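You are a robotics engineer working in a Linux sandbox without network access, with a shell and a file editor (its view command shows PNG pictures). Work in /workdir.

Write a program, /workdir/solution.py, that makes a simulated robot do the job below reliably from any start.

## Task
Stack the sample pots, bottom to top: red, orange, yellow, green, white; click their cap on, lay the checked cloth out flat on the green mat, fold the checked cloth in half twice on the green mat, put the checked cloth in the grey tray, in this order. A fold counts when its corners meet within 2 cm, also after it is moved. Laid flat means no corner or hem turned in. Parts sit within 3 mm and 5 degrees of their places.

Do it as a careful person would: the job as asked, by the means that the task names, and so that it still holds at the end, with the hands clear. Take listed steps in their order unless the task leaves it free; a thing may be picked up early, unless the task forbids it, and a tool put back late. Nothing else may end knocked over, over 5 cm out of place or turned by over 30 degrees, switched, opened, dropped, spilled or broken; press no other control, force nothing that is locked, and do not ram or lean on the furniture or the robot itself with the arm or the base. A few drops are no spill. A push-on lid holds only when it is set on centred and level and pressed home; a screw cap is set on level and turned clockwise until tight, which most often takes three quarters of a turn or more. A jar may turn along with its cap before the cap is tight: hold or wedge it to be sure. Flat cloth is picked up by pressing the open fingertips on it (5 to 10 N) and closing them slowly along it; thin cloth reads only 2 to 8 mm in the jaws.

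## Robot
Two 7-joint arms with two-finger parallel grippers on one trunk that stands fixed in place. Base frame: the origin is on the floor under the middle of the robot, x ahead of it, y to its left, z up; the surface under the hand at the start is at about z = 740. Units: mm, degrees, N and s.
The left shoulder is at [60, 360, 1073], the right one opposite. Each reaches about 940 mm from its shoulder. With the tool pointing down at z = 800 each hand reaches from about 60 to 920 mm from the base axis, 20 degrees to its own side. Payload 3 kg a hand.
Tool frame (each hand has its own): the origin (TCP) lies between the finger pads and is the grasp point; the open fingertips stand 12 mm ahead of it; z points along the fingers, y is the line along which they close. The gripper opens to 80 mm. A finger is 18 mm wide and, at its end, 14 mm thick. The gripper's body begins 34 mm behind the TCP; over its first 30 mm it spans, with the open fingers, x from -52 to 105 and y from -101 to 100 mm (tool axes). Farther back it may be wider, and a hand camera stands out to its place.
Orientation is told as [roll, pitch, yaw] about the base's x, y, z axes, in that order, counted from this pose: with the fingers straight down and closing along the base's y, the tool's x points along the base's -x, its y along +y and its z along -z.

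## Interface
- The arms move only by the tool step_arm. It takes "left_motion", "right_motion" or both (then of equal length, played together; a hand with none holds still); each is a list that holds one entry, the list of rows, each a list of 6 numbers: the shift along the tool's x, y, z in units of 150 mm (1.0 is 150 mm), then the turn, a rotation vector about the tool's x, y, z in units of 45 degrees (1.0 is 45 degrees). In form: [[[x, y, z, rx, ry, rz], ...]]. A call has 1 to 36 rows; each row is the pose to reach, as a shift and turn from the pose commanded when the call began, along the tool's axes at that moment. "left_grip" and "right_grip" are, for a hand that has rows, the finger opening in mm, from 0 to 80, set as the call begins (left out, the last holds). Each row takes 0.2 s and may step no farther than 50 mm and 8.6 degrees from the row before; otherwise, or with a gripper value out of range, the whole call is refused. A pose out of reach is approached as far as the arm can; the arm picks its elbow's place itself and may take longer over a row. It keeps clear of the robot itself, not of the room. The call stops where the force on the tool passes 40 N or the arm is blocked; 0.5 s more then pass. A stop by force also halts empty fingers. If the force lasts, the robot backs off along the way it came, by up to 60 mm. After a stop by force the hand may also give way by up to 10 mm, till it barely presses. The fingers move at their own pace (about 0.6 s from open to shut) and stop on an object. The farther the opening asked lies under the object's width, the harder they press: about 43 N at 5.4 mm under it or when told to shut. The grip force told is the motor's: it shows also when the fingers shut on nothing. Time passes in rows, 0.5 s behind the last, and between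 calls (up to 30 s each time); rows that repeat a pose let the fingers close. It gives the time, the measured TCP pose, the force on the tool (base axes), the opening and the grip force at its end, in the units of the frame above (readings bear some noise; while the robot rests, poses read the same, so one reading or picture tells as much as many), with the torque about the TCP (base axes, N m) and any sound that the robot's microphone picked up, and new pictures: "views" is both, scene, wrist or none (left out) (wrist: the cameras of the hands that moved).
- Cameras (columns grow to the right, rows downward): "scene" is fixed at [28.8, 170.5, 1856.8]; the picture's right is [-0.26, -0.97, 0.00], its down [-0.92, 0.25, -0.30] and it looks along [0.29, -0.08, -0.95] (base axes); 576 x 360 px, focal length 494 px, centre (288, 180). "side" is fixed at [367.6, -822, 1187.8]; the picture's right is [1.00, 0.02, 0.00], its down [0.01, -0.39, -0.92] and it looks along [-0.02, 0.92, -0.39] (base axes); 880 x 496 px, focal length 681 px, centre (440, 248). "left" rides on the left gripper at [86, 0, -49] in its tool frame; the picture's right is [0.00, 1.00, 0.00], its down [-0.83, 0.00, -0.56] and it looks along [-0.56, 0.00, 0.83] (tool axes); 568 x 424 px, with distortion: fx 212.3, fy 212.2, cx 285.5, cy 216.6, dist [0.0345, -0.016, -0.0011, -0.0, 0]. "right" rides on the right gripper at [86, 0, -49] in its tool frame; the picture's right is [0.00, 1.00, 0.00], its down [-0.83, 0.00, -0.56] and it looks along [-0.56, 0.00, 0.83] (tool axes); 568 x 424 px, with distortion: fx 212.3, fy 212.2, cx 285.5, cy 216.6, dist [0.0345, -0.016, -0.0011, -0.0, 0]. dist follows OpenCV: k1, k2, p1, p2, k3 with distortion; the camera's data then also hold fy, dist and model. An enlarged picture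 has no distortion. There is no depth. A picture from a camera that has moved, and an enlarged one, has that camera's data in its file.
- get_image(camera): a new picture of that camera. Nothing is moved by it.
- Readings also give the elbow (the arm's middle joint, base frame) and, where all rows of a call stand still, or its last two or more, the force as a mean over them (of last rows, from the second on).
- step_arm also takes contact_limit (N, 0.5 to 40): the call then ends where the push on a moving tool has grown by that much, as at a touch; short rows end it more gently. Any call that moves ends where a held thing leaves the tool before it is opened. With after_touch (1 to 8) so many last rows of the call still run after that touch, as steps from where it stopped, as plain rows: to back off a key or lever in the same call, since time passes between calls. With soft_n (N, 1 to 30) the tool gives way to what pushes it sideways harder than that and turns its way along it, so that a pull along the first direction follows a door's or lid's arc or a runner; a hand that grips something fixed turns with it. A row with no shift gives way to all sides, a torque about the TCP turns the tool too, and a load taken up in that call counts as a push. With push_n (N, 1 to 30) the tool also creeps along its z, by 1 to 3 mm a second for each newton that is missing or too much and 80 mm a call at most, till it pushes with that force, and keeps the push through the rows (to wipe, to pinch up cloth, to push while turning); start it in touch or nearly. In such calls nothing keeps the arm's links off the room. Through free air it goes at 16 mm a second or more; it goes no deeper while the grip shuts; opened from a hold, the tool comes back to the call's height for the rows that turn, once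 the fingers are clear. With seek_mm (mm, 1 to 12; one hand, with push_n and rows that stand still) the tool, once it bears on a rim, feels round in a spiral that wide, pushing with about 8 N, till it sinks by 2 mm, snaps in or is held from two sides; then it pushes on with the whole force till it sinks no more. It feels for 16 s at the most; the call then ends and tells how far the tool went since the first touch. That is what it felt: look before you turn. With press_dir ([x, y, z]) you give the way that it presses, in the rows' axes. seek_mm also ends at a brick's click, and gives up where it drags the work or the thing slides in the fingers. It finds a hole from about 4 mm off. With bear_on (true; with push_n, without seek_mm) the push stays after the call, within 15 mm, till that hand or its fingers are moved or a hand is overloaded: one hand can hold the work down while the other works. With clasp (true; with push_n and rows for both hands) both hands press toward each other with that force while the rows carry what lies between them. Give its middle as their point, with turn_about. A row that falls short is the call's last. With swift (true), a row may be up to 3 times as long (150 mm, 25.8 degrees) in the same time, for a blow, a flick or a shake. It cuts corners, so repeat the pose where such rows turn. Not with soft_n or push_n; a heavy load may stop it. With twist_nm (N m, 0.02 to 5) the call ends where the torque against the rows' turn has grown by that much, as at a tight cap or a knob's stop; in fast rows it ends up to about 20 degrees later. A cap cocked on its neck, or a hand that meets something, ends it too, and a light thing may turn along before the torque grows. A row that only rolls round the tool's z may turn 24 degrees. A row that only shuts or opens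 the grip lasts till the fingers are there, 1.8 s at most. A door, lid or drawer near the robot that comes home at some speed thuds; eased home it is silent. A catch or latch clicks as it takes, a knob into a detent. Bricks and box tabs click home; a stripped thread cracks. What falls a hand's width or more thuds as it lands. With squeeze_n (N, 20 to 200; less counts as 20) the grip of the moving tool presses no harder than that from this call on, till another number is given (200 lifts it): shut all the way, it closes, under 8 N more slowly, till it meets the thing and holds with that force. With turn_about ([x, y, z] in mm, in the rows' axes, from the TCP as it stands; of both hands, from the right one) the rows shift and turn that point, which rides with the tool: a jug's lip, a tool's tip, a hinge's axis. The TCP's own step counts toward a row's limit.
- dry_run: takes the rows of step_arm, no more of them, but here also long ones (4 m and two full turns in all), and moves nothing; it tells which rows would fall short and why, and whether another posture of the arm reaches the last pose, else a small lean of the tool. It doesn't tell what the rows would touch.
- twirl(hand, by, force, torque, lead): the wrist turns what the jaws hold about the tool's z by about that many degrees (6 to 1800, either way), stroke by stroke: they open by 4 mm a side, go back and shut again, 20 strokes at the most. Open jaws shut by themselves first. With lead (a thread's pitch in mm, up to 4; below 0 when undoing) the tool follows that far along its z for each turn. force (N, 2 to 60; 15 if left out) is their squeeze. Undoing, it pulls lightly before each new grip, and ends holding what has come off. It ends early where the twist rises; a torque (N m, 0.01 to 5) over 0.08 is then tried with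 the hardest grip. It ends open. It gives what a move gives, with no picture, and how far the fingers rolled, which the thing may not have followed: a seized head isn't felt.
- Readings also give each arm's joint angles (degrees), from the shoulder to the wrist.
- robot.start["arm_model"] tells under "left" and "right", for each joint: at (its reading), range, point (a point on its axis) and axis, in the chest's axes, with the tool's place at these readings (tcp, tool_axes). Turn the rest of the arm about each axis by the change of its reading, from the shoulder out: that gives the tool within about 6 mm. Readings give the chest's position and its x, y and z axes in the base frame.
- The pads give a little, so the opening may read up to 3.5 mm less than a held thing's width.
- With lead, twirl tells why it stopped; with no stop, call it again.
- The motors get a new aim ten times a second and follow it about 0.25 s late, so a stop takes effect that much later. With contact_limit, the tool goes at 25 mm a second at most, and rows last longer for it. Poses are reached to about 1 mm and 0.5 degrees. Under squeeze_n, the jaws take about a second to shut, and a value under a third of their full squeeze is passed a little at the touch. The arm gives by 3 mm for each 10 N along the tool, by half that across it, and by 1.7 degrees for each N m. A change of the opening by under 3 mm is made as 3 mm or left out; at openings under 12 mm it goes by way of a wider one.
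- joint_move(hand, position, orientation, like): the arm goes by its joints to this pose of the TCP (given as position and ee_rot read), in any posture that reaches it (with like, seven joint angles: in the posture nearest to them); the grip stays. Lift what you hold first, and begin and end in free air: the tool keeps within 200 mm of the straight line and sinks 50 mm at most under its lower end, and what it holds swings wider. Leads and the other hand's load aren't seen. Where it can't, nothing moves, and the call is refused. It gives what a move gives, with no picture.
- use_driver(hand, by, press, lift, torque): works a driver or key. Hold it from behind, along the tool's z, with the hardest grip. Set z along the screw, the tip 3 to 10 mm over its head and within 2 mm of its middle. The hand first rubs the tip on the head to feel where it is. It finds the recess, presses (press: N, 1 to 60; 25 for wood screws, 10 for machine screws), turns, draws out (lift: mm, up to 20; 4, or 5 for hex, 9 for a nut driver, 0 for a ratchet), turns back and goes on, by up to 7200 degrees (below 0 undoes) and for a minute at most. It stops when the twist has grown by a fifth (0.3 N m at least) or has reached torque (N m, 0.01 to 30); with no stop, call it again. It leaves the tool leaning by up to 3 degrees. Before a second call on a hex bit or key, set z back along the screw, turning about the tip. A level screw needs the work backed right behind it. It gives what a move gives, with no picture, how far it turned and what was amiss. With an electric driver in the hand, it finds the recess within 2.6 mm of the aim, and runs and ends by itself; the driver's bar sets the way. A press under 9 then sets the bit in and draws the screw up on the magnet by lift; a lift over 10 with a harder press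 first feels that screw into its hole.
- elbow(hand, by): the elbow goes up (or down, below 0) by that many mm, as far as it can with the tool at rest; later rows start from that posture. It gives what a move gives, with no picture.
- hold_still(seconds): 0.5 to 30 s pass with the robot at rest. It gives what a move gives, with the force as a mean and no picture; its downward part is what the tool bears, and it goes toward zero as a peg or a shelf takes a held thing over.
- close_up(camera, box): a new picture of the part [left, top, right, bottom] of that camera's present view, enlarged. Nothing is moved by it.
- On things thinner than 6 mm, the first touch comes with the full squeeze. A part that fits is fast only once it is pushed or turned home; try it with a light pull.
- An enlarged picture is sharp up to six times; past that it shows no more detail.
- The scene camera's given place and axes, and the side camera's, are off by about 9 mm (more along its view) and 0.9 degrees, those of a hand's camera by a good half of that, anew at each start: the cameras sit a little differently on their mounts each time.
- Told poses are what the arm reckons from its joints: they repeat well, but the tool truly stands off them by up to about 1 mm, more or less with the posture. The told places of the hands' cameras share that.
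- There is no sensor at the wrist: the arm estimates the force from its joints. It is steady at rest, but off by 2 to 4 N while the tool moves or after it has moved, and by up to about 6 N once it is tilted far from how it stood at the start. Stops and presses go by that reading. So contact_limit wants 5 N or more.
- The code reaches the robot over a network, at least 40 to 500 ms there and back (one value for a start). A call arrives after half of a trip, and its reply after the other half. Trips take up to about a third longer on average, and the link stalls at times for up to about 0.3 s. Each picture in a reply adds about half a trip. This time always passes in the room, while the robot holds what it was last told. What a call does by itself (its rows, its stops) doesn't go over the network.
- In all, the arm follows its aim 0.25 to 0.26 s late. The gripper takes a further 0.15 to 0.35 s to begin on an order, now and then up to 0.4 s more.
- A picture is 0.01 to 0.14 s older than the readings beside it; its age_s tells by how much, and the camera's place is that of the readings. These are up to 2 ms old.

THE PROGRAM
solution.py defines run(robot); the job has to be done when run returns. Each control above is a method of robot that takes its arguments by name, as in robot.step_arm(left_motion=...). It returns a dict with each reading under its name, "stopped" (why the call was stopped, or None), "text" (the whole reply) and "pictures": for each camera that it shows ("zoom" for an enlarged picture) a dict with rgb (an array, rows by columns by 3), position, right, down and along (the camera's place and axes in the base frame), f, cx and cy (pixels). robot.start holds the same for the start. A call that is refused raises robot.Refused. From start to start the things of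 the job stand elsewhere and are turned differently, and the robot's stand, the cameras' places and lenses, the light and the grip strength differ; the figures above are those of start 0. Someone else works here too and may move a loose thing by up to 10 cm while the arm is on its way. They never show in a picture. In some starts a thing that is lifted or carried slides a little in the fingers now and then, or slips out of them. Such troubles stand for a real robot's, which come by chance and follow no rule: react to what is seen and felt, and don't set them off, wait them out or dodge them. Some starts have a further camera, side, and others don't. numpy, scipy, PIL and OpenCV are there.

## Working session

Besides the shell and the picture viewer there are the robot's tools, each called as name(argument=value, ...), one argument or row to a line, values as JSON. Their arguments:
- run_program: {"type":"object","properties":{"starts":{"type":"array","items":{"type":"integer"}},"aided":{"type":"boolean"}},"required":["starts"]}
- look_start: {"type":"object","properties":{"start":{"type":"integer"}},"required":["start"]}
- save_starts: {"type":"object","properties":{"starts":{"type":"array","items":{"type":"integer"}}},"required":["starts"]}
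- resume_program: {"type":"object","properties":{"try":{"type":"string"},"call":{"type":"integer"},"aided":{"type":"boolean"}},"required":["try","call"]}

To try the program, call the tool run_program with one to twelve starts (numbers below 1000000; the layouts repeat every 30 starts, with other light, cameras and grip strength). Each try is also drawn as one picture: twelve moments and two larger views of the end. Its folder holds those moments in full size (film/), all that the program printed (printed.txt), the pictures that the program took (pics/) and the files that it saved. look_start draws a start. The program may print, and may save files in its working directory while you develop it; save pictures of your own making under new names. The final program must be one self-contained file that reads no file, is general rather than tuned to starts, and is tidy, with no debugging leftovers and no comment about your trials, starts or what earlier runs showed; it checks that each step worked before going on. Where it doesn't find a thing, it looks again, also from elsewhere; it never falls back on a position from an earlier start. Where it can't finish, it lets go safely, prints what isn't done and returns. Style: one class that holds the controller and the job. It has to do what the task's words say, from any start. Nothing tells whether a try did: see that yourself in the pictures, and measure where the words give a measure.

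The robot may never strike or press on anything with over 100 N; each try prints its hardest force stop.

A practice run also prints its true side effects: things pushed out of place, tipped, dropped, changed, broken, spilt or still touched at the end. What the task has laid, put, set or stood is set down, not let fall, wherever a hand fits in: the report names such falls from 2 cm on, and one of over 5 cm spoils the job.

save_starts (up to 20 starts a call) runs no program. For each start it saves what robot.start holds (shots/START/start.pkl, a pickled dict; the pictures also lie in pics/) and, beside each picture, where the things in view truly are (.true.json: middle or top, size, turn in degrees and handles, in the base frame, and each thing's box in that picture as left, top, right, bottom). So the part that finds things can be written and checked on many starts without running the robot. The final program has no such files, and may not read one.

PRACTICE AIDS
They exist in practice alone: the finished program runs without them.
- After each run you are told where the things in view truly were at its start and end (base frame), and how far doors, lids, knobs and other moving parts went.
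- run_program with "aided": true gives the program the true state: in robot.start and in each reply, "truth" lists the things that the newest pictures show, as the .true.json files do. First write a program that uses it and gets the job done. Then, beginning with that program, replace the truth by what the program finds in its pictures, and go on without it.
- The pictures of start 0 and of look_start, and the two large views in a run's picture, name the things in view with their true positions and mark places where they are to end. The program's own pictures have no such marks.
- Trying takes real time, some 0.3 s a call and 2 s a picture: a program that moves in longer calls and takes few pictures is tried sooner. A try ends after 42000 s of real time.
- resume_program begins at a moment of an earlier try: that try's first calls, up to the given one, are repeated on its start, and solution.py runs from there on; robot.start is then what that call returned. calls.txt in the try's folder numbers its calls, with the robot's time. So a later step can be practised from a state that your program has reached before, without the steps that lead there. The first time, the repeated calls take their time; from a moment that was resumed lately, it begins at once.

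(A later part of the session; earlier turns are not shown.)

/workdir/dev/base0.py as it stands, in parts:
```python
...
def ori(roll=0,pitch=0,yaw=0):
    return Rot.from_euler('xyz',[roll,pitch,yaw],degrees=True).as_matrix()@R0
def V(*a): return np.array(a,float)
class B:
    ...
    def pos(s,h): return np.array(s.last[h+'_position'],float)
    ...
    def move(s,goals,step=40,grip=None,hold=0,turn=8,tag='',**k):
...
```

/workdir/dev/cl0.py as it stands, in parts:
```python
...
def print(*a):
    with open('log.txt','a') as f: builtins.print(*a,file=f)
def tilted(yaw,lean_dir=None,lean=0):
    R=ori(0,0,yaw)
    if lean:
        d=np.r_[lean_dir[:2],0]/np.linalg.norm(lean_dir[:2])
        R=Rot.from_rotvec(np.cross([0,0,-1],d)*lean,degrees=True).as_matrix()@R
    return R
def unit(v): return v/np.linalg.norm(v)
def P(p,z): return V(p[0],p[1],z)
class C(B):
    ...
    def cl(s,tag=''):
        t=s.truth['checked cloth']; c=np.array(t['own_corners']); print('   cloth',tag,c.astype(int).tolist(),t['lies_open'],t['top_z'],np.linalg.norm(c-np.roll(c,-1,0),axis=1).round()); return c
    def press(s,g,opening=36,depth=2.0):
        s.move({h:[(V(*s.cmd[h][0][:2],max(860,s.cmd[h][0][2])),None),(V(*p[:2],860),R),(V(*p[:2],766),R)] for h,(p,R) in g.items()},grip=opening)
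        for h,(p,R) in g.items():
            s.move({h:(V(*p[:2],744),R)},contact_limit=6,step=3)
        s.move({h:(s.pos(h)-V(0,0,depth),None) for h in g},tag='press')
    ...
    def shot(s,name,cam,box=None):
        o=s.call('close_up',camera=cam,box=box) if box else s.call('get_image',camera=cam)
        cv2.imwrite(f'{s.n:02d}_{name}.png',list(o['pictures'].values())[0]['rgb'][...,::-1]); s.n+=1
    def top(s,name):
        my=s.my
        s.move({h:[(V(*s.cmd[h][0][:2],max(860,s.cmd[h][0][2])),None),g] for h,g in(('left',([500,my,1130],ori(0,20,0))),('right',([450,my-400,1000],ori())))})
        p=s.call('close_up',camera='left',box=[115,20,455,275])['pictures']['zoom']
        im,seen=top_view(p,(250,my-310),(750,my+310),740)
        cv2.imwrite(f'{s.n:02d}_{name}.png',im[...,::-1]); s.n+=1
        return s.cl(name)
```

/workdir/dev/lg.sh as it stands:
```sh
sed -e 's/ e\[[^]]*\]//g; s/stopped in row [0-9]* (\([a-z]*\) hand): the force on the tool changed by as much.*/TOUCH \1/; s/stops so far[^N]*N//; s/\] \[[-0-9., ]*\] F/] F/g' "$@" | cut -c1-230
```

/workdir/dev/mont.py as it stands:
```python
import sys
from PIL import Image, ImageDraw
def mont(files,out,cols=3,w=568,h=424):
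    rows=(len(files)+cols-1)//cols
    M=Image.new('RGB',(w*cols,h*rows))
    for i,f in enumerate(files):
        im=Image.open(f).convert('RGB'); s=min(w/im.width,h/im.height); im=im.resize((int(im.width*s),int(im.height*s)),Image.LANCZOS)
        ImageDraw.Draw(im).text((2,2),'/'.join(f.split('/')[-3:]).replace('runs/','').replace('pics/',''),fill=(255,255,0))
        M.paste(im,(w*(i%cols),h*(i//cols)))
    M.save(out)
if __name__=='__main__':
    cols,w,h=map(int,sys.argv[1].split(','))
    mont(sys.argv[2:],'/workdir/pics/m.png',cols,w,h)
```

resume_program(
  try="005_start7",
  call=44,
  aided=true,
)

```text
start 7: the program crashed; ended at 305 s after 56 calls; force stops 0; side effects: checked cloth is still touched; picture: runs/007_start7/film.png
truly, at the start (base frame, mm): red sample pot middle [394.0, 50.0, 760.0], turned 6.0 degrees; orange sample pot middle [303.0, -157.0, 760.0], turned -87.0 degrees; yellow sample pot middle [383.0, -128.0, 760.0], turned -92.0 degrees; green sample pot middle [397.0, -49.0, 760.0], turned 36.0 degrees; white sample pot middle [307.0, 37.0, 760.0], turned -125.0 degrees; black pot cap middle [302.0, -61.0, 748.0], turned 5.0 degrees; checked cloth middle [445.0, 388.0, 763.0], its own corners [[411.0, 348.0, 741.0], [492.0, 271.0, 744.0], [400.0, 348.0, 741.0], [386.0, 559.0, 743.0]], 19% lying open; grey tray top [573.0, -45.0, 744.0], turned -90.0 degrees; grey tray middle [573.0, -45.0, 755.0], turned -90.0 degrees
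truly, at the end (base frame, mm): red sample pot middle [394.0, 50.0, 760.0], turned 6.0 degrees; orange sample pot middle [303.0, -157.0, 760.0], turned -87.0 degrees; yellow sample pot middle [383.0, -128.0, 760.0], turned -92.0 degrees; green sample pot middle [397.0, -49.0, 760.0], turned 36.0 degrees; white sample pot middle [307.0, 37.0, 760.0], turned -125.0 degrees; black pot cap middle [302.0, -61.0, 748.0], turned 5.0 degrees; checked cloth middle [441.0, 533.0, 750.0], its own corners [[282.0, 514.0, 743.0], [494.0, 491.0, 748.0], [341.0, 513.0, 755.0], [666.0, 568.0, 756.0]], 38% lying open; green mat top [498.0, 395.0, 740.0], turned -90.0 degrees; grey tray top [573.0, -92.0, 744.0], turned -108.0 degrees; yellow t-shirt middle [391.0, 845.0, 770.0], its own corners (two of the hem, then the upper outer ends) [[314.0, 866.0, 742.0], [380.0, 816.0, 744.0], [379.0, 759.0, 741.0], [336.0, 934.0, 741.0]], the middle of its top edge [490.0, 820.0, 749.0], 17% lying open
Traceback (most recent call last):
  File "solution.py", line 162, in run
    b.pinch({h:(c[k][:2]+V(ins,-ins*SG[h]),ori(0,0,-135*SG[h])) for h,k in zip(H,i)},opening=op,squeeze_n=200); b.cl()
    ~~~~~~~^^^^^^^^^^^^^^^^^^^^^^^^^^^^^^^^^^^^^^^^^^^^^^^^^^^^^^^^^^^^^^^^^^^^^^^^^^^^^^^^^^^^^^^^^^^^^^^^^^^
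  File "solution.py", line 145, in pinch
    s.press(g,opening,depth)
    ~~~~~~~^^^^^^^^^^^^^^^^^
  File "solution.py", line 142, in press
    s.move({h:(V(*p[:2],744),R)},contact_limit=6,step=3)
    ~~~~~~^^^^^^^^^^^^^^^^^^^^^^^^^^^^^^^^^^^^^^^^^^^^^^
  File "solution.py", line 113, in move
    o=s.call('step_arm',**a,**k)
  File "solution.py", line 88, in call
    o=getattr(s.r,name)(**k)
Refused: row 1 steps farther than a row can; nothing moved
```

```bash
cd /workdir; d=$(ls -d runs/* | tail -1); echo $d; sh dev/lg.sh $d/log.txt | grep -E '^(shut|taut|laid|   cloth v)|stopped'; python3 /workdir/dev/mont.py 4,440,340 $(ls $d/[0-9]*.png)
```

```text
runs/007_start7
shut 152.9 l [414.2, 564.9, 754.1] F[1.0, -2.2, 3.0] o1.9 g33.5 r [389.9, 191.3, 755.3] F[0.7, 1.2, 2.6] o1.9 g40.0
taut 161.0 l [399.4, 532.2, 1119.0] F[1.6, -3.2, 1.5] o1.9 g33.3 r [399.4, 128.5, 1118.5] F[1.6, 3.7, -2.1] o1.9 g40.1 TOUCH left
laid 171.6 l [629.9, 528.8, 766.7] F[1.3, -1.3, 3.6] o1.9 g32.9 r [633.9, 132.1, 779.8] F[-1.2, 6.7, 19.9] o1.9 g39.7
   cloth v0 [[329, 99, 744], [611, 165, 762], [626, 508, 743], [330, 510, 741]] 0.9 769.0 [290. 344. 296. 411.]
shut 192.9 l [335.4, 503.9, 753.9] F[1.9, -2.2, 9.2] o2.0 g40.2 r [333.0, 104.0, 753.9] F[1.4, 0.4, 2.8] o0.0 g31.4
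taut 201.5 l [399.8, 554.6, 1119.3] F[1.4, -1.5, 1.4] o2.0 g39.9 r [399.8, 105.3, 1119.3] F[0.9, 1.2, -2.2] o0.0 g31.2
laid 212.3 l [630.6, 552.0, 766.2] F[1.5, -0.5, 2.0] o2.0 g40.3 r [627.7, 108.6, 763.1] F[0.4, 1.4, -2.3] o0.0 g31.0
   cloth v1 [[278, 513, 743], [490, 491, 748], [331, 513, 753], [635, 554, 768]] 0.38 775.0 [213. 161. 307. 360.]
shut 240.4 l [300.9, 501.8, 813.6] F[1.3, 1.1, 0.0] o0.0 g31.1 r [365.8, 374.6, 890.9] F[-0.1, -0.4, -1.9] o0.0 g31.0
taut 250.7 l [399.5, 555.3, 1119.7] F[2.2, -0.5, 2.3] o0.0 g31.2 r [400.6, 104.8, 1120.9] F[0.9, 0.0, -2.8] o0.0 g31.0
laid 261.2 l [630.0, 549.4, 756.0] F[-0.1, 0.3, 0.3] o0.0 g31.2 r [630.8, 110.9, 758.0] F[0.2, -0.8, -1.0] o0.0 g30.6
   cloth v2 [[283, 514, 743], [494, 491, 748], [341, 512, 755], [666, 569, 756]] 0.38 775.0 [212. 155. 330. 387.]
```

View /workdir/pics/m.png

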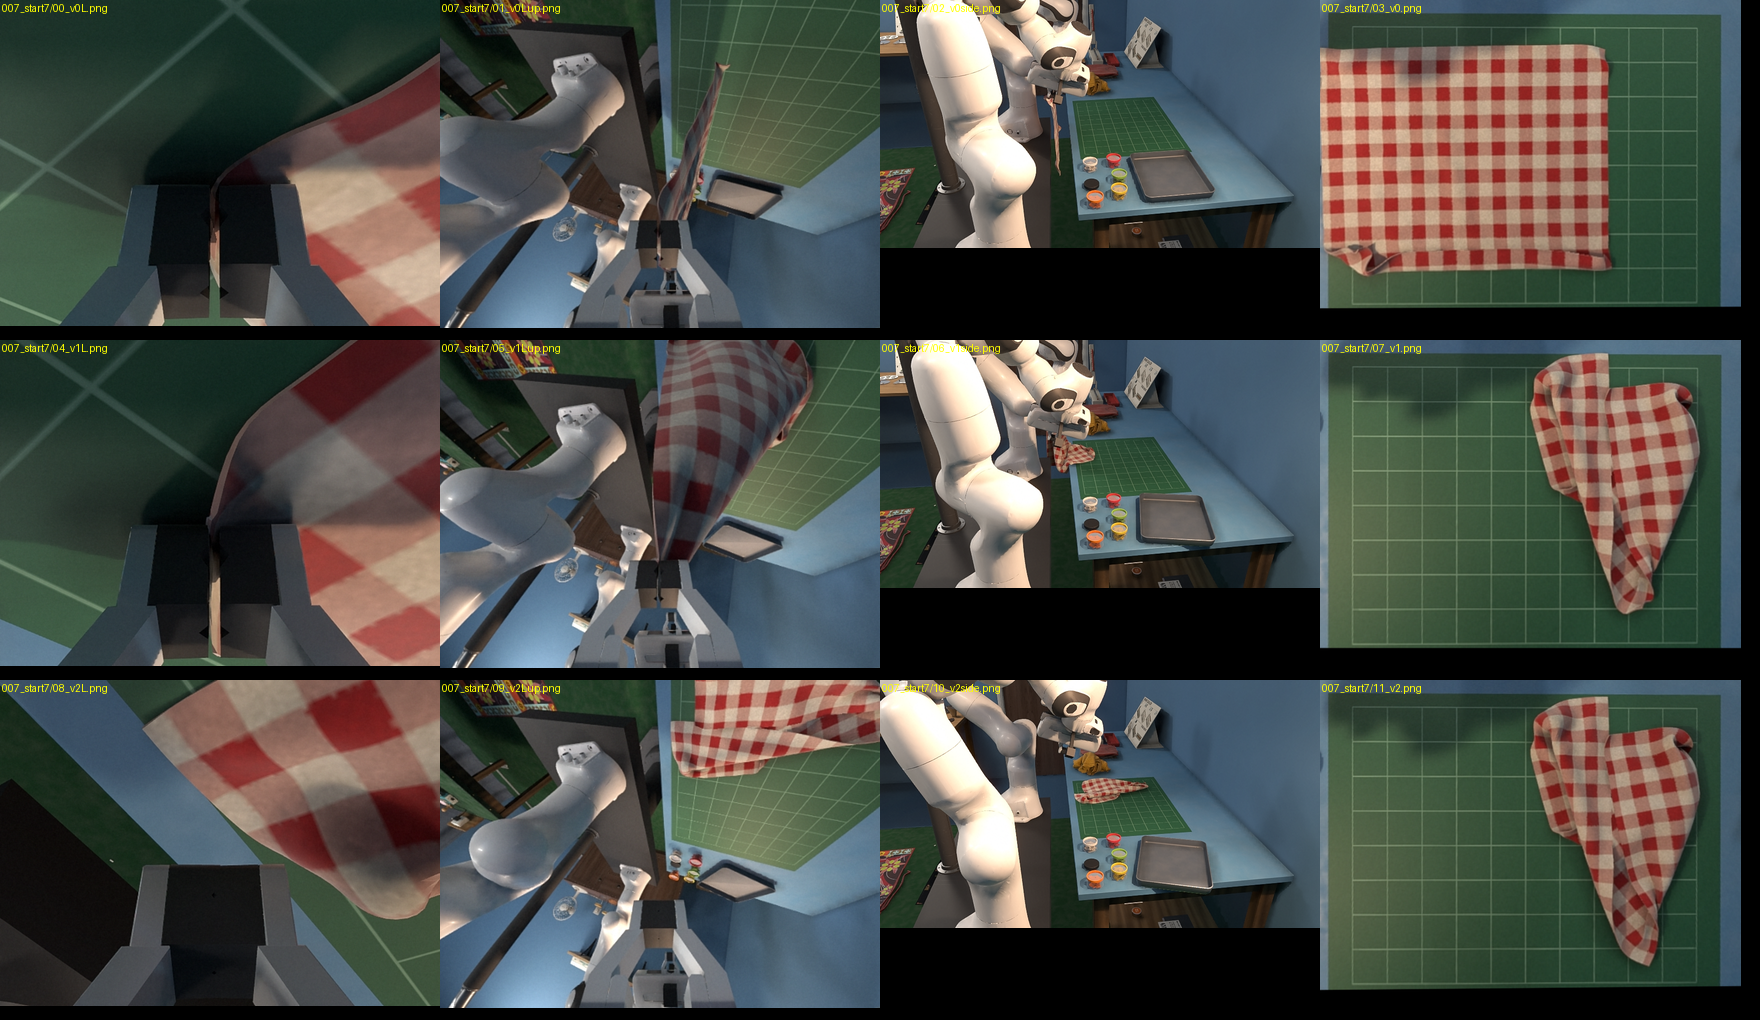

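```bash
cd /workdir; sed -n '43,66p' runs/007_start7/calls.txt | tr '\n' ';'; cat dev/v0.py dev/base0.py dev/cl0.py > solution.py; cat >> solution.py <<'E'
H=('left','right'); SG={'left':1,'right':-1}
def run(robot):
    b=C(robot); T=b.truth; my=b.my; y0=my-45
    b.press({'left':(V(450,460),ori()),'right':(V(450,170),ori())},opening=40,depth=2)
    b.move({h:(b.cmd[h][0]+V(10,45,0),None) for h in H},step=10,tag='drag')
    for name,kind,ins,op,rel in (('a','diag',(6,6),36,'open'),('b','diag',(5,5),30,'slide'),('c','perp',(0,10),36,'slide'),('d','diag',(13,13),24,'press'),('e','perp',(0,10),30,'open')):
        y1=-135 if kind=='diag' else -90; y2=-45 if kind=='diag' else -90
        for att in range(3):
            c=b.cl(); i=np.argsort(c[:,0])[:2]; i=i[np.argsort(-c[i,1])]
            if np.linalg.norm(c[i[0]]-c[i[1]])<300: return
            inw={h:unit(V(1,-SG[h],0)) if kind=='diag' else V(1,0,0) for h in H}
            b.press({h:(c[k][:2]+V(ins[0],-ins[1]*SG[h])+inw[h][:2]*6*att,tilted(y1*SG[h],inw[h],1.0)) for h,k in zip(H,i)},opening=op,depth=3)
            b.move({h:(b.cmd[h][0]*V(1,1,0)+V(0,0,b.pos(h)[2]-2.5)+inw[h]*op/2,None) for h in H},step=10,tag='slack')
            o=b.move({h:(None,None) for h in H},grip=0,tag='shut',squeeze_n=200); b.cl()
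            if min(o['left_opening'],o['right_opening'])>0.7: break
            b.move({h:(None,None) for h in H},grip=op)
        b.shot(name+'R','right',[185,200,385,350])
        hang={h:tilted(-90*SG[h],V(-1,0),20) for h in H}
        w=185
        b.move({h:[(V(480,y0+SG[h]*w,950),ori(0,0,-90*SG[h])),(V(400,y0+SG[h]*w,1120),hang[h])] for h in H},step=35,tag='lift')
        o=b.move({h:(V(400,y0+SG[h]*225,1120),None) for h in H},step=3,contact_limit=6,tag='taut'); b.cl()
        w=(b.pos('left')[1]-b.pos('right')[1])/2-4
        b.shot(name+'Rup','right',[135,130,435,350])
        end={h:tilted(y2*SG[h]) for h in H}
        path=[(190,1120),(190,1020),(400,900),(560,800)]
        b.move({h:[(V(x,y0+SG[h]*w,z),hang[h]) for x,z in path]+[(V(640,y0+SG[h]*(w-2),757),end[h])] for h in H},step=30,tag='laid'); b.cl()
        b.shot(name+'Rdown','right',[135,130,435,350])
        out={h:unit(V(1,SG[h],0)) if kind=='diag' else V(1,0,0) for h in H}
        if rel=='press': b.move({h:(P(b.cmd[h][0],752),None) for h in H},tag='press')
        b.move({h:(None,None) for h in H},grip={'open':44,'slide':14,'press':30}[rel]); b.cl()
        if rel=='slide': b.move({h:(b.cmd[h][0]+out[h]*25+V(0,0,6),None) for h in H},step=8)
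        b.top(name)
E
```

```text
43 137.4 s step_arm;44 137.8 s close_up;45 144.7 s step_arm;46 146.9 s step_arm;47 149.1 s step_arm;48 150.2 s step_arm;49 152.9 s step_arm;50 153.3 s close_up;51 157.8 s step_arm;52 161.0 s step_arm;53 161.4 s get_image;54 165.3 s step_arm;55 165.6 s get_image;56 171.6 s step_arm;57 173.1 s step_arm;58 174.9 s step_arm;59 178.1 s step_arm;60 178.4 s close_up;61 185.8 s step_arm;62 188.0 s step_arm;63 190.4 s step_arm;64 191.5 s step_arm;65 192.9 s step_arm;66 193.3 s close_up;
```

resume_program(
  try="007_start7",
  call=59,
  aided=true,
)

```text
start 7: the program ran to its end; ended at 344 s after 68 calls; force stops 1, the hardest at 51 N; side effects: none; picture: runs/008_start7/film.png
truly, at the start (base frame, mm): red sample pot middle [394.0, 50.0, 760.0], turned 6.0 degrees; orange sample pot middle [303.0, -157.0, 760.0], turned -87.0 degrees; yellow sample pot middle [383.0, -128.0, 760.0], turned -92.0 degrees; green sample pot middle [397.0, -49.0, 760.0], turned 36.0 degrees; white sample pot middle [307.0, 37.0, 760.0], turned -125.0 degrees; black pot cap middle [302.0, -61.0, 748.0], turned 5.0 degrees; checked cloth middle [445.0, 388.0, 763.0], its own corners [[411.0, 348.0, 741.0], [492.0, 271.0, 744.0], [400.0, 348.0, 741.0], [386.0, 559.0, 743.0]], 19% lying open; grey tray top [573.0, -45.0, 744.0], turned -90.0 degrees; grey tray middle [573.0, -45.0, 755.0], turned -90.0 degrees
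truly, at the end (base frame, mm): red sample pot middle [394.0, 50.0, 760.0], turned 6.0 degrees; orange sample pot middle [303.0, -157.0, 760.0], turned -87.0 degrees; yellow sample pot middle [383.0, -128.0, 760.0], turned -92.0 degrees; green sample pot middle [397.0, -49.0, 760.0], turned 36.0 degrees; white sample pot middle [308.0, 36.0, 760.0], turned -126.0 degrees; black pot cap middle [302.0, -61.0, 748.0], turned 5.0 degrees; checked cloth middle [449.0, 178.0, 749.0], its own corners [[370.0, 230.0, 751.0], [639.0, 141.0, 759.0], [317.0, 219.0, 741.0], [548.0, 231.0, 742.0]], 36% lying open; green mat top [498.0, 395.0, 740.0], turned -90.0 degrees; grey tray top [582.0, -67.0, 744.0], turned -102.0 degrees; grey tray middle [582.0, -67.0, 755.0], turned -102.0 degrees
```

```bash
cd /workdir; d=$(ls -d runs/* | tail -1); echo $d; sh dev/lg.sh $d/log.txt | grep -E '^(shut|taut|   cloth [a-e])|stopped'; python3 /workdir/dev/mont.py 4,420,320 $(ls $d/[0-9]*.png)
```

```text
runs/008_start7
shut 204.2 l [358.0, 534.7, 753.5] F[-3.2, -4.3, 31.6] o2.4 g39.7 r [359.7, 162.3, 753.6] F[0.5, 0.6, 8.4] o1.7 g40.2
taut 210.4 l [400.0, 544.4, 1116.7] F[1.4, -3.0, 1.8] o2.4 g39.5 r [401.4, 155.7, 1116.6] F[1.0, 2.9, -1.6] o1.4 g39.5 TOUCH right
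   cloth a [[645, 152, 742], [301, 165, 755], [312, 575, 741], [649, 547, 754]] 0.99 755.0 [344. 410. 338. 395.]
shut 241.0 l [328.7, 557.9, 753.9] F[2.2, 1.2, 14.7] o1.7 g39.9 r [317.4, 181.4, 753.5] F[1.5, -0.4, 10.1] o1.9 g40.1
taut 247.6 l [400.7, 547.1, 1116.8] F[1.6, -5.1, 0.9] o1.4 g40.4 r [398.6, 151.6, 1116.4] F[1.3, 3.5, -1.4] o1.7 g39.8 TOUCH right
   cloth b [[302, 139, 743], [656, 147, 749], [646, 553, 750], [302, 549, 747]] 0.98 750.0 [354. 406. 344. 410.]
shut 280.4 l [320.6, 540.1, 753.5] F[4.0, 1.8, 17.9] o7.7 g40.1 r [320.3, 150.3, 753.7] F[-0.6, -1.0, 10.2] o1.2 g40.2
taut 288.2 l [401.3, 551.0, 1116.6] F[0.7, -4.8, 1.3] o1.7 g40.0 r [398.5, 146.0, 1117.9] F[1.9, 4.2, -0.9] o1.0 g39.7 TOUCH left
   cloth c [[646, 149, 741], [294, 153, 741], [299, 567, 741], [653, 559, 749]] 0.99 749.0 [352. 414. 354. 410.]
shut 319.1 l [321.3, 545.6, 754.0] F[0.6, 0.6, 2.9] o13.9 g0.1 r [315.6, 175.4, 754.5] F[-0.1, 0.1, -0.4] o4.2 g0.2  stopped in row 1 (left hand): the force on the tool passed its limit at 51 N (the readings are from after the sto
taut 327.3 l [399.9, 574.1, 1119.0] F[1.0, -0.9, 1.8] o0.0 g31.5 r [399.5, 125.1, 1119.5] F[1.3, -0.2, -1.8] o2.2 g39.8 
   cloth d [[370, 230, 751], [639, 141, 759], [317, 219, 741], [548, 231, 742]] 0.36 791.0 [283. 332. 231. 178.]
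```

View /workdir/pics/m.png

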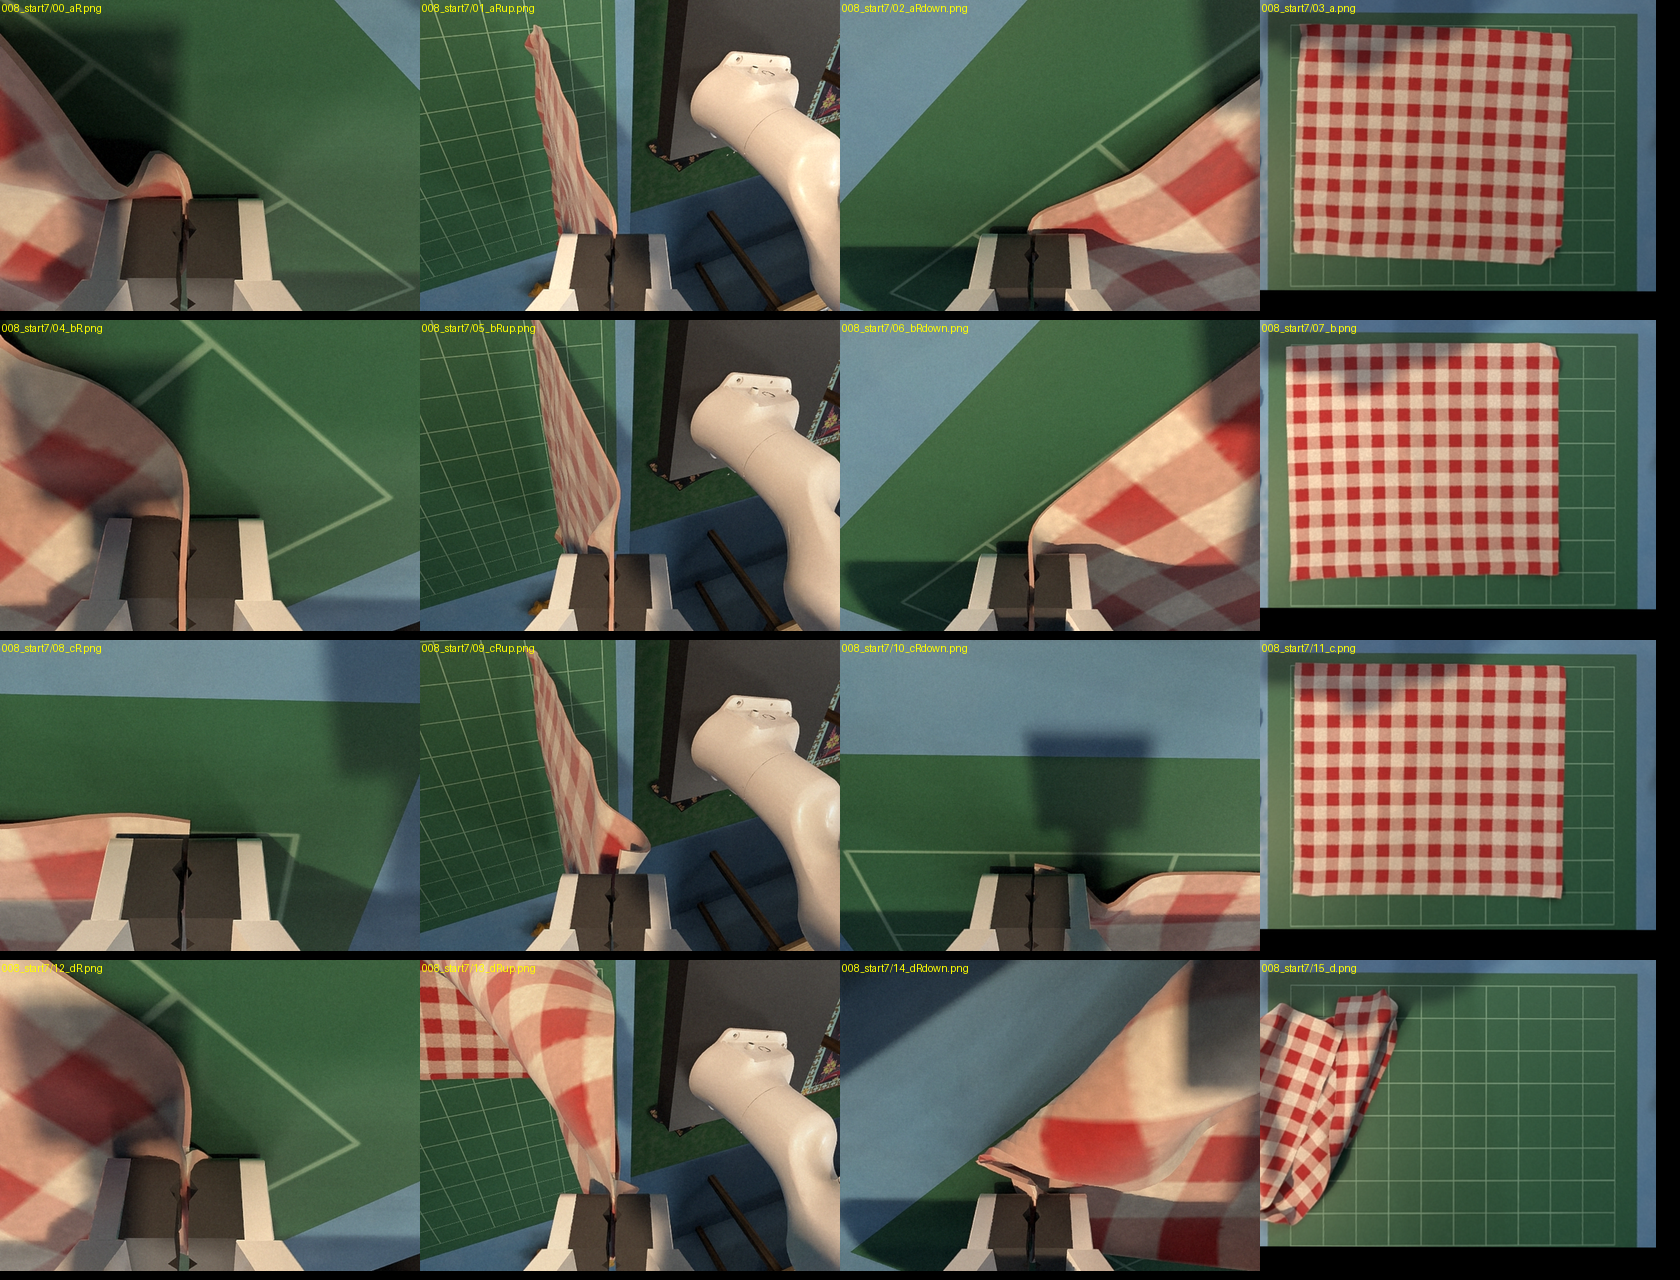

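```bash
cd /workdir; grep -v cloth runs/008_start7/log.txt | sed -e 's/stopped in row [0-9]* (\([a-z]*\) hand): the force on the tool changed by as much.*/TOUCH \1/; s/stops so far[^N]*N//; s/ r \[.*g[0-9.]*//' | grep -B5 -E '^shut' | grep ' l ' | cut -c1-150
```

```text
 195.7 l [345.7, 547.7, 764.1] e[ 0.7  0.7 -1.9] [1.0, -0.2, -135.2] F[0.0, 0.9, 1.5] o34.9 g0.0
 197.7 l [345.2, 547.4, 753.2] e[0.2 0.4 9.2] [1.2, -0.2, -135.3] F[0.7, 0.1, 4.0] o34.7 g0.1 TOUCH left
press 201.0 l [345.0, 547.3, 753.3] e[ 0.  -0.1  2.8] [1.4, -0.1, -135.3] F[1.3, -0.3, 2.7] o34.9 g0.0
slack 202.3 l [357.7, 535.8, 753.2] e[-0.   1.2  2.4] [1.5, 0.0, -135.2] F[-1.6, 2.7, 19.1] o34.3 g0.0
shut 204.2 l [358.0, 534.7, 753.5] e[ 0.3 -1.1  0.3] [1.2, 0.1, -135.2] F[-3.2, -4.3, 31.6] o2.4 g39.7
 232.6 l [317.0, 568.3, 765.1] e[ 0.  -1.7 -0.9] [1.3, -0.1, -135.4] F[1.6, 0.4, -0.2] o29.6 g0.1
 234.8 l [317.1, 569.4, 754.2] e[ 0.1 -0.6 10.2] [1.3, -0.1, -135.4] F[1.0, 2.2, 2.3] o29.6 g0.1 TOUCH left
press 238.1 l [317.1, 569.4, 753.9] e[0.1 0.1 2.5] [1.4, -0.1, -135.4] F[0.3, 1.5, 7.2] o29.6 g0.1
slack 239.4 l [327.5, 559.2, 753.7] e[-0.2  0.4  2.3] [1.6, 0.0, -135.3] F[-3.4, 3.2, 14.6] o29.2 g0.0
shut 241.0 l [328.7, 557.9, 753.9] e[ 1.2 -1.3  0.2] [1.7, 0.0, -135.3] F[2.2, 1.2, 14.7] o1.7 g39.9
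 271.6 l [300.1, 541.0, 768.5] e[-1.9  2.   2.5] [0.5, 0.4, -90.0] F[1.2, 2.2, 1.0] o36.4 g0.2
 273.9 l [300.7, 539.4, 754.1] e[-1.3  0.4 10.1] [0.6, 0.4, -89.9] F[0.9, 0.2, 2.5] o36.4 g0.1 TOUCH left
press 277.3 l [300.8, 539.4, 753.3] e[-0.1 -0.1  2.3] [0.8, 0.5, -89.9] F[0.2, 0.9, 7.5] o36.4 g0.0
slack 278.7 l [319.1, 539.8, 753.3] e[0.3 0.4 2.5] [1.1, 0.5, -89.9] F[-1.4, 0.5, 12.4] o36.0 g0.1
shut 280.4 l [320.6, 540.1, 753.5] e[1.5 0.3 0.2] [1.1, 0.4, -90.0] F[4.0, 1.8, 17.9] o7.7 g40.1
 311.1 l [312.6, 553.7, 766.0] e[ 0.6 -0.3  0. ] [0.9, -0.1, -135.1] F[2.0, -0.3, 0.6] o23.6 g0.1
 313.3 l [313.2, 554.4, 753.5] e[1.2 0.4 9.5] [1.0, -0.1, -135.0] F[-0.3, -0.6, 9.1] o23.6 g0.2 TOUCH left
press 316.6 l [312.9, 554.0, 753.5] e[-0.1 -0.2  2.6] [0.8, -0.1, -135.0] F[0.3, 1.0, 4.0] o23.6 g0.1
slack 317.9 l [320.9, 546.2, 753.2] e[-0.5  0.7  2.2] [0.6, 0.1, -135.0] F[-3.3, 4.1, 29.8] o24.0 g1.8
shut 319.1 l [321.3, 545.6, 754.0] e[ 0.4 -0.6  0.8] [0.7, 0.0, -135.1] F[0.6, 0.6, 2.9] o13.9 g0.1s are from after the stop); the commanded pose is n
```

```bash
cd /workdir; cat dev/v0.py dev/base0.py dev/cl0.py > solution.py; cat >> solution.py <<'E'
def run(robot):
    b=C(robot); h='left'
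    def J(t):
        o=b.last; print('J',t,o['time_s'],o[h+'_position'],o[h+'_force'],[round(a) for a in o[h+'_joint angles']],(o['stopped'] or '')[:70])
    for p,yaw in (((313,554),-135),((330,360),-90),((620,500),-90)):
        R=ori(0,0,yaw)
        b.move({h:[(P(b.cmd[h][0],900),None),(P(p,900),R)]},grip=30); J('over')
        b.move({h:(P(p,766),R)}); J('low')
        for i in range(2): b.move({h:(None,None)},hold=3); J('hold')
        b.move({h:(P(p,744),R)},contact_limit=6,step=3); J('touch')
        b.move({h:(b.pos(h)-V(0,0,2.5),None)}); J('press')
        for i in range(2): b.move({h:(None,None)},hold=3); J('hold')
        b.move({h:(b.cmd[h][0]+V(15,0,0),None)},step=8); J('slide')
        b.move({h:(None,None)},grip=0); J('shut')
        b.move({h:(None,None)},grip=30); J('open')
        b.move({h:(None,None)},hold=2,push_n=7); J('push')
        b.move({h:(None,None)},hold=5,push_n=7,grip=0); J('pushshut')
        b.move({h:(P(p,800),R)}); J('up')
E
```

```text
(no output)
```

run_program(
  starts=[8],
  aided=true,
)

```text
start 8: the program ran to its end; ended at 66 s after 42 calls; force stops 5, the hardest at 92 N; side effects: none; picture: runs/009_start8/film.png
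truly, at the start (base frame, mm): red sample pot middle [397.0, 17.0, 760.0], turned -23.0 degrees; orange sample pot middle [322.0, -185.0, 760.0], turned -80.0 degrees; yellow sample pot middle [404.0, -174.0, 760.0], turned 61.0 degrees; green sample pot middle [391.0, -77.0, 760.0], turned -114.0 degrees; white sample pot middle [302.0, 39.0, 760.0], turned -103.0 degrees; black pot cap middle [299.0, -55.0, 748.0], turned -153.0 degrees; checked cloth middle [486.0, 278.0, 764.0], its own corners [[459.0, 250.0, 741.0], [525.0, 181.0, 741.0], [432.0, 258.0, 772.0], [423.0, 429.0, 741.0]], 17% lying open; green mat top [498.0, 345.0, 740.0], turned -90.0 degrees; grey tray top [573.0, -95.0, 744.0], turned -90.0 degrees; grey tray middle [573.0, -95.0, 755.0], turned -90.0 degrees
truly, at the end (base frame, mm): red sample pot middle [397.0, 17.0, 760.0], turned -23.0 degrees; orange sample pot middle [322.0, -185.0, 760.0], turned -80.0 degrees; yellow sample pot middle [404.0, -174.0, 760.0], turned 61.0 degrees; green sample pot middle [391.0, -77.0, 760.0], turned -114.0 degrees; white sample pot middle [302.0, 39.0, 760.0], turned -103.0 degrees; black pot cap middle [299.0, -55.0, 748.0], turned -153.0 degrees; checked cloth middle [486.0, 278.0, 764.0], its own corners [[459.0, 250.0, 741.0], [525.0, 181.0, 741.0], [432.0, 258.0, 772.0], [423.0, 429.0, 741.0]], 17% lying open; green mat top [498.0, 345.0, 740.0], turned -90.0 degrees; grey tray top [573.0, -95.0, 744.0], turned -90.0 degrees; grey tray middle [573.0, -95.0, 755.0], turned -90.0 degrees; yellow t-shirt middle [391.0, 795.0, 770.0], its own corners (two of the hem, then the upper outer ends) [[314.0, 816.0, 742.0], [380.0, 766.0, 744.0], [379.0, 709.0, 741.0], [336.0, 884.0, 741.0]], the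 middle of its top edge [490.0, 770.0, 749.0], 17% lying open
```

```bash
cd /workdir; d=$(ls -d runs/* | tail -1); grep ^J $d/log.txt | tr -d ','
```

```text
J over 5.0 [313.0 554.4 899.7] [0.1 -0.3 -1.2] [-4 -25 -42 169 -30 34 -152] 
J low 7.0 [313.0 554.4 765.9] [0.5 1.5 -0.8] [-21 16 -4 164 48 2 -208] 
J hold 8.5 [313.7 553.9 765.9] [0.0 1.5 -0.8] [-21 16 -4 164 48 2 -208] 
J hold 9.9 [313.6 553.9 765.9] [-0.1 1.6 -0.8] [-21 16 -4 164 48 2 -208] 
J touch 12.1 [313.4 553.8 752.3] [-0.6 1.5 -0.4] [-33 19 5 163 40 -2 -203] stopped in row 7 (left hand): the force on the tool changed by as much
J press 12.9 [313.4 553.9 752.3] [-1.9 0.6 8.8] [-33 19 6 163 40 -3 -203] 
J hold 14.4 [313.4 553.9 752.3] [-1.9 0.5 9.3] [-33 19 6 163 40 -3 -203] 
J hold 15.8 [313.4 553.9 752.3] [-1.9 0.4 9.4] [-33 19 6 163 40 -3 -203] 
J slide 16.9 [316.6 554.1 752.3] [-0.9 -0.1 -0.6] [-32 19 4 163 40 -2 -202] stopped in row 2 (left hand): the force on the tool passed its limit a
J shut 18.2 [316.8 554.2 752.2] [-1.1 -0.1 -1.0] [-32 19 5 163 40 -2 -202] 
J open 19.4 [316.7 554.2 752.2] [-1.0 0.0 -0.8] [-32 19 5 163 40 -2 -202] 
J push 20.7 [316.8 554.1 752.2] [-2.4 -0.7 8.8] [-32 19 5 163 40 -2 -202] 
J pushshut 21.8 [316.3 553.4 752.2] [-1.6 -0.4 0.4] [-32 19 5 163 40 -2 -202] stopped in row 1 (left hand): the force on the tool passed its limit a
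J up 22.9 [313.6 554.4 799.8] [0.0 0.3 -1.4] [-9 6 -22 168 21 7 -187] 
J over 26.6 [330.1 360.5 899.8] [-0.1 2.3 -0.6] [-50 -59 70 173 66 61 -133] 
J low 28.1 [329.7 361.4 765.7] [-1.4 0.0 0.0] [-82 -47 114 165 100 43 -153] 
J hold 29.5 [329.9 361.0 766.0] [-1.4 -0.5 -0.6] [-82 -47 114 165 100 43 -153] 
J hold 31.0 [329.9 361.0 766.0] [-1.6 -0.5 -0.6] [-82 -47 114 165 100 43 -153] 
J touch 32.9 [330.3 359.9 752.6] [-0.5 1.2 0.5] [-85 -49 117 164 103 44 -154] stopped in row 7 (left hand): the force on the tool passed its limit a
J press 33.7 [330.2 359.7 752.3] [-0.8 -0.2 7.1] [-85 -49 118 164 103 44 -154] 
J hold 35.2 [330.2 359.7 752.3] [-0.7 0.0 7.4] [-85 -49 118 164 103 44 -154] 
J hold 36.7 [330.2 359.7 752.3] [-0.8 -0.1 7.2] [-85 -49 118 164 103 44 -154] 
J slide 37.9 [340.0 359.0 751.9] [-0.8 0.9 0.5] [-86 -50 117 162 102 44 -154] stopped in row 2 (left hand): the force on the tool passed its limit a
J shut 39.1 [340.0 359.1 752.0] [-0.9 0.8 0.5] [-86 -50 117 163 102 44 -154] 
J open 40.4 [340.0 359.1 752.0] [-1.0 0.9 0.5] [-86 -50 117 163 102 44 -154] 
J push 41.7 [340.0 359.1 751.9] [-1.3 0.3 7.2] [-86 -50 117 162 102 44 -154] 
J pushshut 42.9 [339.5 358.4 752.8] [-0.9 -0.1 0.6] [-86 -50 117 163 102 44 -154] stopped in row 1 (left hand): the force on the tool passed its limit a
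J up 44.4 [330.0 360.4 799.4] [0.8 0.7 -1.8] [-73 -44 102 169 90 43 -147] 
J over 47.5 [619.8 499.7 899.7] [-1.8 0.4 0.0] [-129 -47 110 117 54 58 -138] 
J low 48.9 [620.4 499.3 765.5] [0.6 0.4 0.5] [-140 -57 126 114 67 48 -144] 
J hold 50.4 [620.2 499.6 765.7] [0.3 0.4 0.2] [-140 -57 126 114 67 48 -144] 
J hold 51.9 [620.2 499.6 765.7] [0.3 0.3 0.3] [-140 -57 126 114 67 48 -144] 
J touch 53.8 [620.2 500.1 753.1] [-0.6 -0.7 1.1] [-141 -58 127 113 68 48 -145] stopped in row 6 (left hand): the force on the tool changed by as much
J press 54.6 [620.5 500.1 753.0] [-3.9 -0.3 6.3] [-141 -58 127 113 68 48 -145] 
J hold 56.1 [620.5 500.1 753.0] [-3.5 -0.3 6.0] [-141 -58 127 113 68 48 -145] 
J hold 57.5 [620.5 500.1 753.0] [-3.6 -0.1 6.1] [-141 -58 127 113 68 48 -145] 
J slide 58.6 [636.2 498.9 753.4] [-5.9 -0.1 7.8] [-142 -60 127 110 67 49 -143] 
J shut 59.9 [635.0 499.2 753.3] [-6.9 -0.9 8.1] [-142 -60 127 110 67 49 -143] 
J open 61.6 [635.1 498.8 753.3] [-1.3 0.4 -0.8] [-142 -60 127 110 67 49 -143] 
J push 62.8 [635.3 498.8 753.3] [-3.9 -0.3 6.4] [-142 -60 127 110 67 49 -143] 
J pushshut 65.3 [635.8 498.3 753.2] [-2.6 -1.1 7.3] [-142 -60 127 110 67 49 -143] 
J up 66.4 [619.5 501.0 796.5] [1.0 -0.9 -2.1] [-138 -54 122 116 64 50 -143] 
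```

```bash
cd /workdir; cat dev/v0.py dev/base0.py dev/cl0.py > solution.py; cat >> solution.py <<'E'
import re
def run(robot):
    b=C(robot); h='left'
    mode={5656:0,5130:1,5477:2}[round(robot.start['left_position'][0]*10)]
    def J(t):
        o=b.last; m=re.search(r'limit at (\d+)',o['stopped'] or '')
        return f"{t}:{o[h+'_position'][2]},{o[h+'_force'][2]}"+(f' STOP{m[1]}' if m else '')
    for r in (560,500,460,430,400,380,360,340,310,280):
        p=(60+r,400); R=[ori(0,0,-90),ori(0,0,0),ori(0,25,0)][mode]; L=[]
        b.move({h:[(P(b.cmd[h][0],max(800,b.cmd[h][0][2])),None),(P(p,800),R),(P(p,759),R)]},grip=30)
        b.move({h:(P(p,744),R)},contact_limit=5,step=1); L.append(J('touch'))
        b.move({h:(b.pos(h)-V(0,0,2),None)},step=1); L.append(J('press'))
        b.move({h:(None,None)},grip=0); L.append(J('shut'))
        b.move({h:(P(p,759),None)},grip=30)
        b.move({h:(None,None)},hold=5,push_n=6); L.append(J('push'))
        b.move({h:(None,None)},hold=5,push_n=6,grip=0); L.append(J('pushshut'))
        print('J',mode,r,[round(a) for a in b.last[h+'_joint angles']],*L)
    b.move({h:(P(p,800),R)})
E
```

```text
(no output)
```

run_program(
  starts=[3,10,15],
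  aided=true,
)

```text
start 3: the program ran to its end; ended at 117 s after 71 calls; force stops 7, the hardest at 56 N; side effects: none; picture: runs/010_start3/film.png
truly, at the start (base frame, mm): red sample pot middle [404.0, -155.0, 760.0], turned -146.0 degrees; orange sample pot middle [307.0, -307.0, 760.0], turned 158.0 degrees; yellow sample pot middle [388.0, -306.0, 760.0], turned -86.0 degrees; green sample pot middle [391.0, -233.0, 760.0], turned -90.0 degrees; white sample pot middle [314.0, -147.0, 760.0], turned 46.0 degrees; black pot cap middle [311.0, -230.0, 748.0], turned 179.0 degrees; checked cloth middle [459.0, 93.0, 766.0], its own corners [[442.0, 54.0, 741.0], [490.0, -5.0, 743.0], [411.0, 74.0, 766.0], [412.0, 249.0, 741.0]], 16% lying open; green mat top [498.0, 195.0, 740.0], turned -90.0 degrees; grey tray top [573.0, -245.0, 744.0], turned -90.0 degrees; grey tray middle [573.0, -245.0, 755.0], turned -90.0 degrees
truly, at the end (base frame, mm): red sample pot middle [404.0, -155.0, 760.0], turned -146.0 degrees; orange sample pot middle [307.0, -307.0, 760.0], turned 158.0 degrees; yellow sample pot middle [388.0, -306.0, 760.0], turned -86.0 degrees; green sample pot middle [391.0, -233.0, 760.0], turned -90.0 degrees; white sample pot middle [314.0, -147.0, 760.0], turned 46.0 degrees; black pot cap middle [311.0, -230.0, 748.0], turned 179.0 degrees; checked cloth middle [459.0, 93.0, 766.0], its own corners [[442.0, 54.0, 741.0], [490.0, -5.0, 743.0], [411.0, 74.0, 766.0], [412.0, 249.0, 741.0]], 16% lying open; green mat top [498.0, 195.0, 740.0], turned -90.0 degrees; grey tray top [573.0, -245.0, 744.0], turned -90.0 degrees; yellow t-shirt middle [392.0, 644.0, 770.0], its own corners (two of the hem,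 then the upper outer ends) [[314.0, 665.0, 742.0], [380.0, 616.0, 744.0], [379.0, 559.0, 741.0], [337.0, 734.0, 741.0]], the middle of its top edge [490.0, 620.0, 749.0], 17% lying open; grey tray middle [573.0, -245.0, 755.0], turned -90.0 degrees

start 10: the program ran to its end; ended at 114 s after 71 calls; force stops 12, the hardest at 60 N; side effects: none; picture: runs/010_start10/film.png
truly, at the start (base frame, mm): red sample pot middle [381.0, -111.0, 760.0], turned 122.0 degrees; orange sample pot middle [314.0, -329.0, 760.0], turned 170.0 degrees; yellow sample pot middle [397.0, -328.0, 760.0], turned -89.0 degrees; green sample pot middle [403.0, -243.0, 760.0], turned 41.0 degrees; white sample pot middle [288.0, -123.0, 760.0], turned 13.0 degrees; black pot cap middle [271.0, -242.0, 748.0], turned -64.0 degrees; checked cloth middle [443.0, 205.0, 763.0], its own corners [[420.0, 169.0, 741.0], [469.0, 107.0, 746.0], [404.0, 223.0, 764.0], [417.0, 388.0, 743.0]], 19% lying open; green mat top [498.0, 195.0, 740.0], turned -90.0 degrees; grey tray top [573.0, -245.0, 744.0], turned -90.0 degrees; grey tray middle [573.0, -245.0, 755.0], turned -90.0 degrees
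truly, at the end (base frame, mm): red sample pot middle [381.0, -111.0, 760.0], turned 122.0 degrees; orange sample pot middle [314.0, -329.0, 760.0], turned 170.0 degrees; yellow sample pot middle [397.0, -328.0, 760.0], turned -89.0 degrees; green sample pot middle [403.0, -243.0, 760.0], turned 41.0 degrees; white sample pot middle [288.0, -123.0, 760.0], turned 13.0 degrees; black pot cap middle [271.0, -242.0, 748.0], turned -64.0 degrees; checked cloth middle [447.0, 222.0, 760.0], its own corners [[420.0, 169.0, 741.0], [470.0, 109.0, 744.0], [413.0, 240.0, 749.0], [391.0, 421.0, 744.0]], 22% lying open; green mat top [498.0, 195.0, 740.0], turned -90.0 degrees; grey tray top [573.0, -245.0, 744.0], turned -90.0 degrees; yellow t-shirt middle [392.0, 644.0, 770.0], its own corners (two of the hem, then the upper outer ends) [[314.0, 665.0, 742.0], [380.0, 616.0, 744.0], [379.0, 559.0, 741.0], [337.0, 734.0, 741.0]], the middle of its top edge [490.0, 620.0, 749.0], 17% lying open; grey tray middle [573.0, -245.0, 755.0], turned -90.0 degrees

start 15: the program ran to its end; ended at 105 s after 71 calls; force stops 0; side effects: none; picture: runs/010_start15/film.png
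truly, at the start (base frame, mm): red sample pot middle [401.0, -118.0, 760.0], turned -76.0 degrees; orange sample pot middle [314.0, -325.0, 760.0], turned -94.0 degrees; yellow sample pot middle [399.0, -311.0, 760.0], turned -105.0 degrees; green sample pot middle [391.0, -213.0, 760.0], turned -176.0 degrees; white sample pot middle [299.0, -105.0, 760.0], turned 33.0 degrees; black pot cap middle [300.0, -225.0, 748.0], turned 90.0 degrees; checked cloth middle [437.0, 205.0, 765.0], its own corners [[424.0, 166.0, 741.0], [497.0, 114.0, 742.0], [389.0, 197.0, 773.0], [390.0, 382.0, 741.0]], 18% lying open; green mat top [498.0, 195.0, 740.0], turned -90.0 degrees; grey tray top [573.0, -245.0, 744.0], turned -90.0 degrees; grey tray middle [573.0, -245.0, 755.0], turned -90.0 degrees; yellow t-shirt middle [392.0, 644.0, 770.0], its own corners (two of the hem, then the upper outer ends) [[314.0, 665.0, 742.0], [380.0, 616.0, 744.0], [379.0, 559.0, 741.0], [337.0, 734.0, 741.0]], the middle of its top edge [490.0, 620.0, 749.0], 17% lying open
truly, at the end (base frame, mm): red sample pot middle [401.0, -118.0, 760.0], turned -76.0 degrees; orange sample pot middle [314.0, -325.0, 760.0], turned -94.0 degrees; yellow sample pot middle [399.0, -311.0, 760.0], turned -105.0 degrees; green sample pot middle [391.0, -213.0, 760.0], turned -176.0 degrees; white sample pot middle [299.0, -105.0, 760.0], turned 33.0 degrees; black pot cap middle [300.0, -225.0, 748.0], turned 90.0 degrees; checked cloth middle [439.0, 212.0, 764.0], its own corners [[424.0, 167.0, 741.0], [494.0, 113.0, 741.0], [391.0, 213.0, 775.0], [389.0, 401.0, 741.0]], 19% lying open; green mat top [498.0, 195.0, 740.0], turned -90.0 degrees; grey tray top [573.0, -245.0, 744.0], turned -90.0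 degrees; yellow t-shirt middle [392.0, 644.0, 770.0], its own corners (two of the hem, then the upper outer ends) [[314.0, 665.0, 742.0], [380.0, 616.0, 744.0], [379.0, 559.0, 741.0], [337.0, 734.0, 741.0]], the middle of its top edge [490.0, 620.0, 749.0], 17% lying open; grey tray middle [573.0, -245.0, 755.0], turned -90.0 degrees
```

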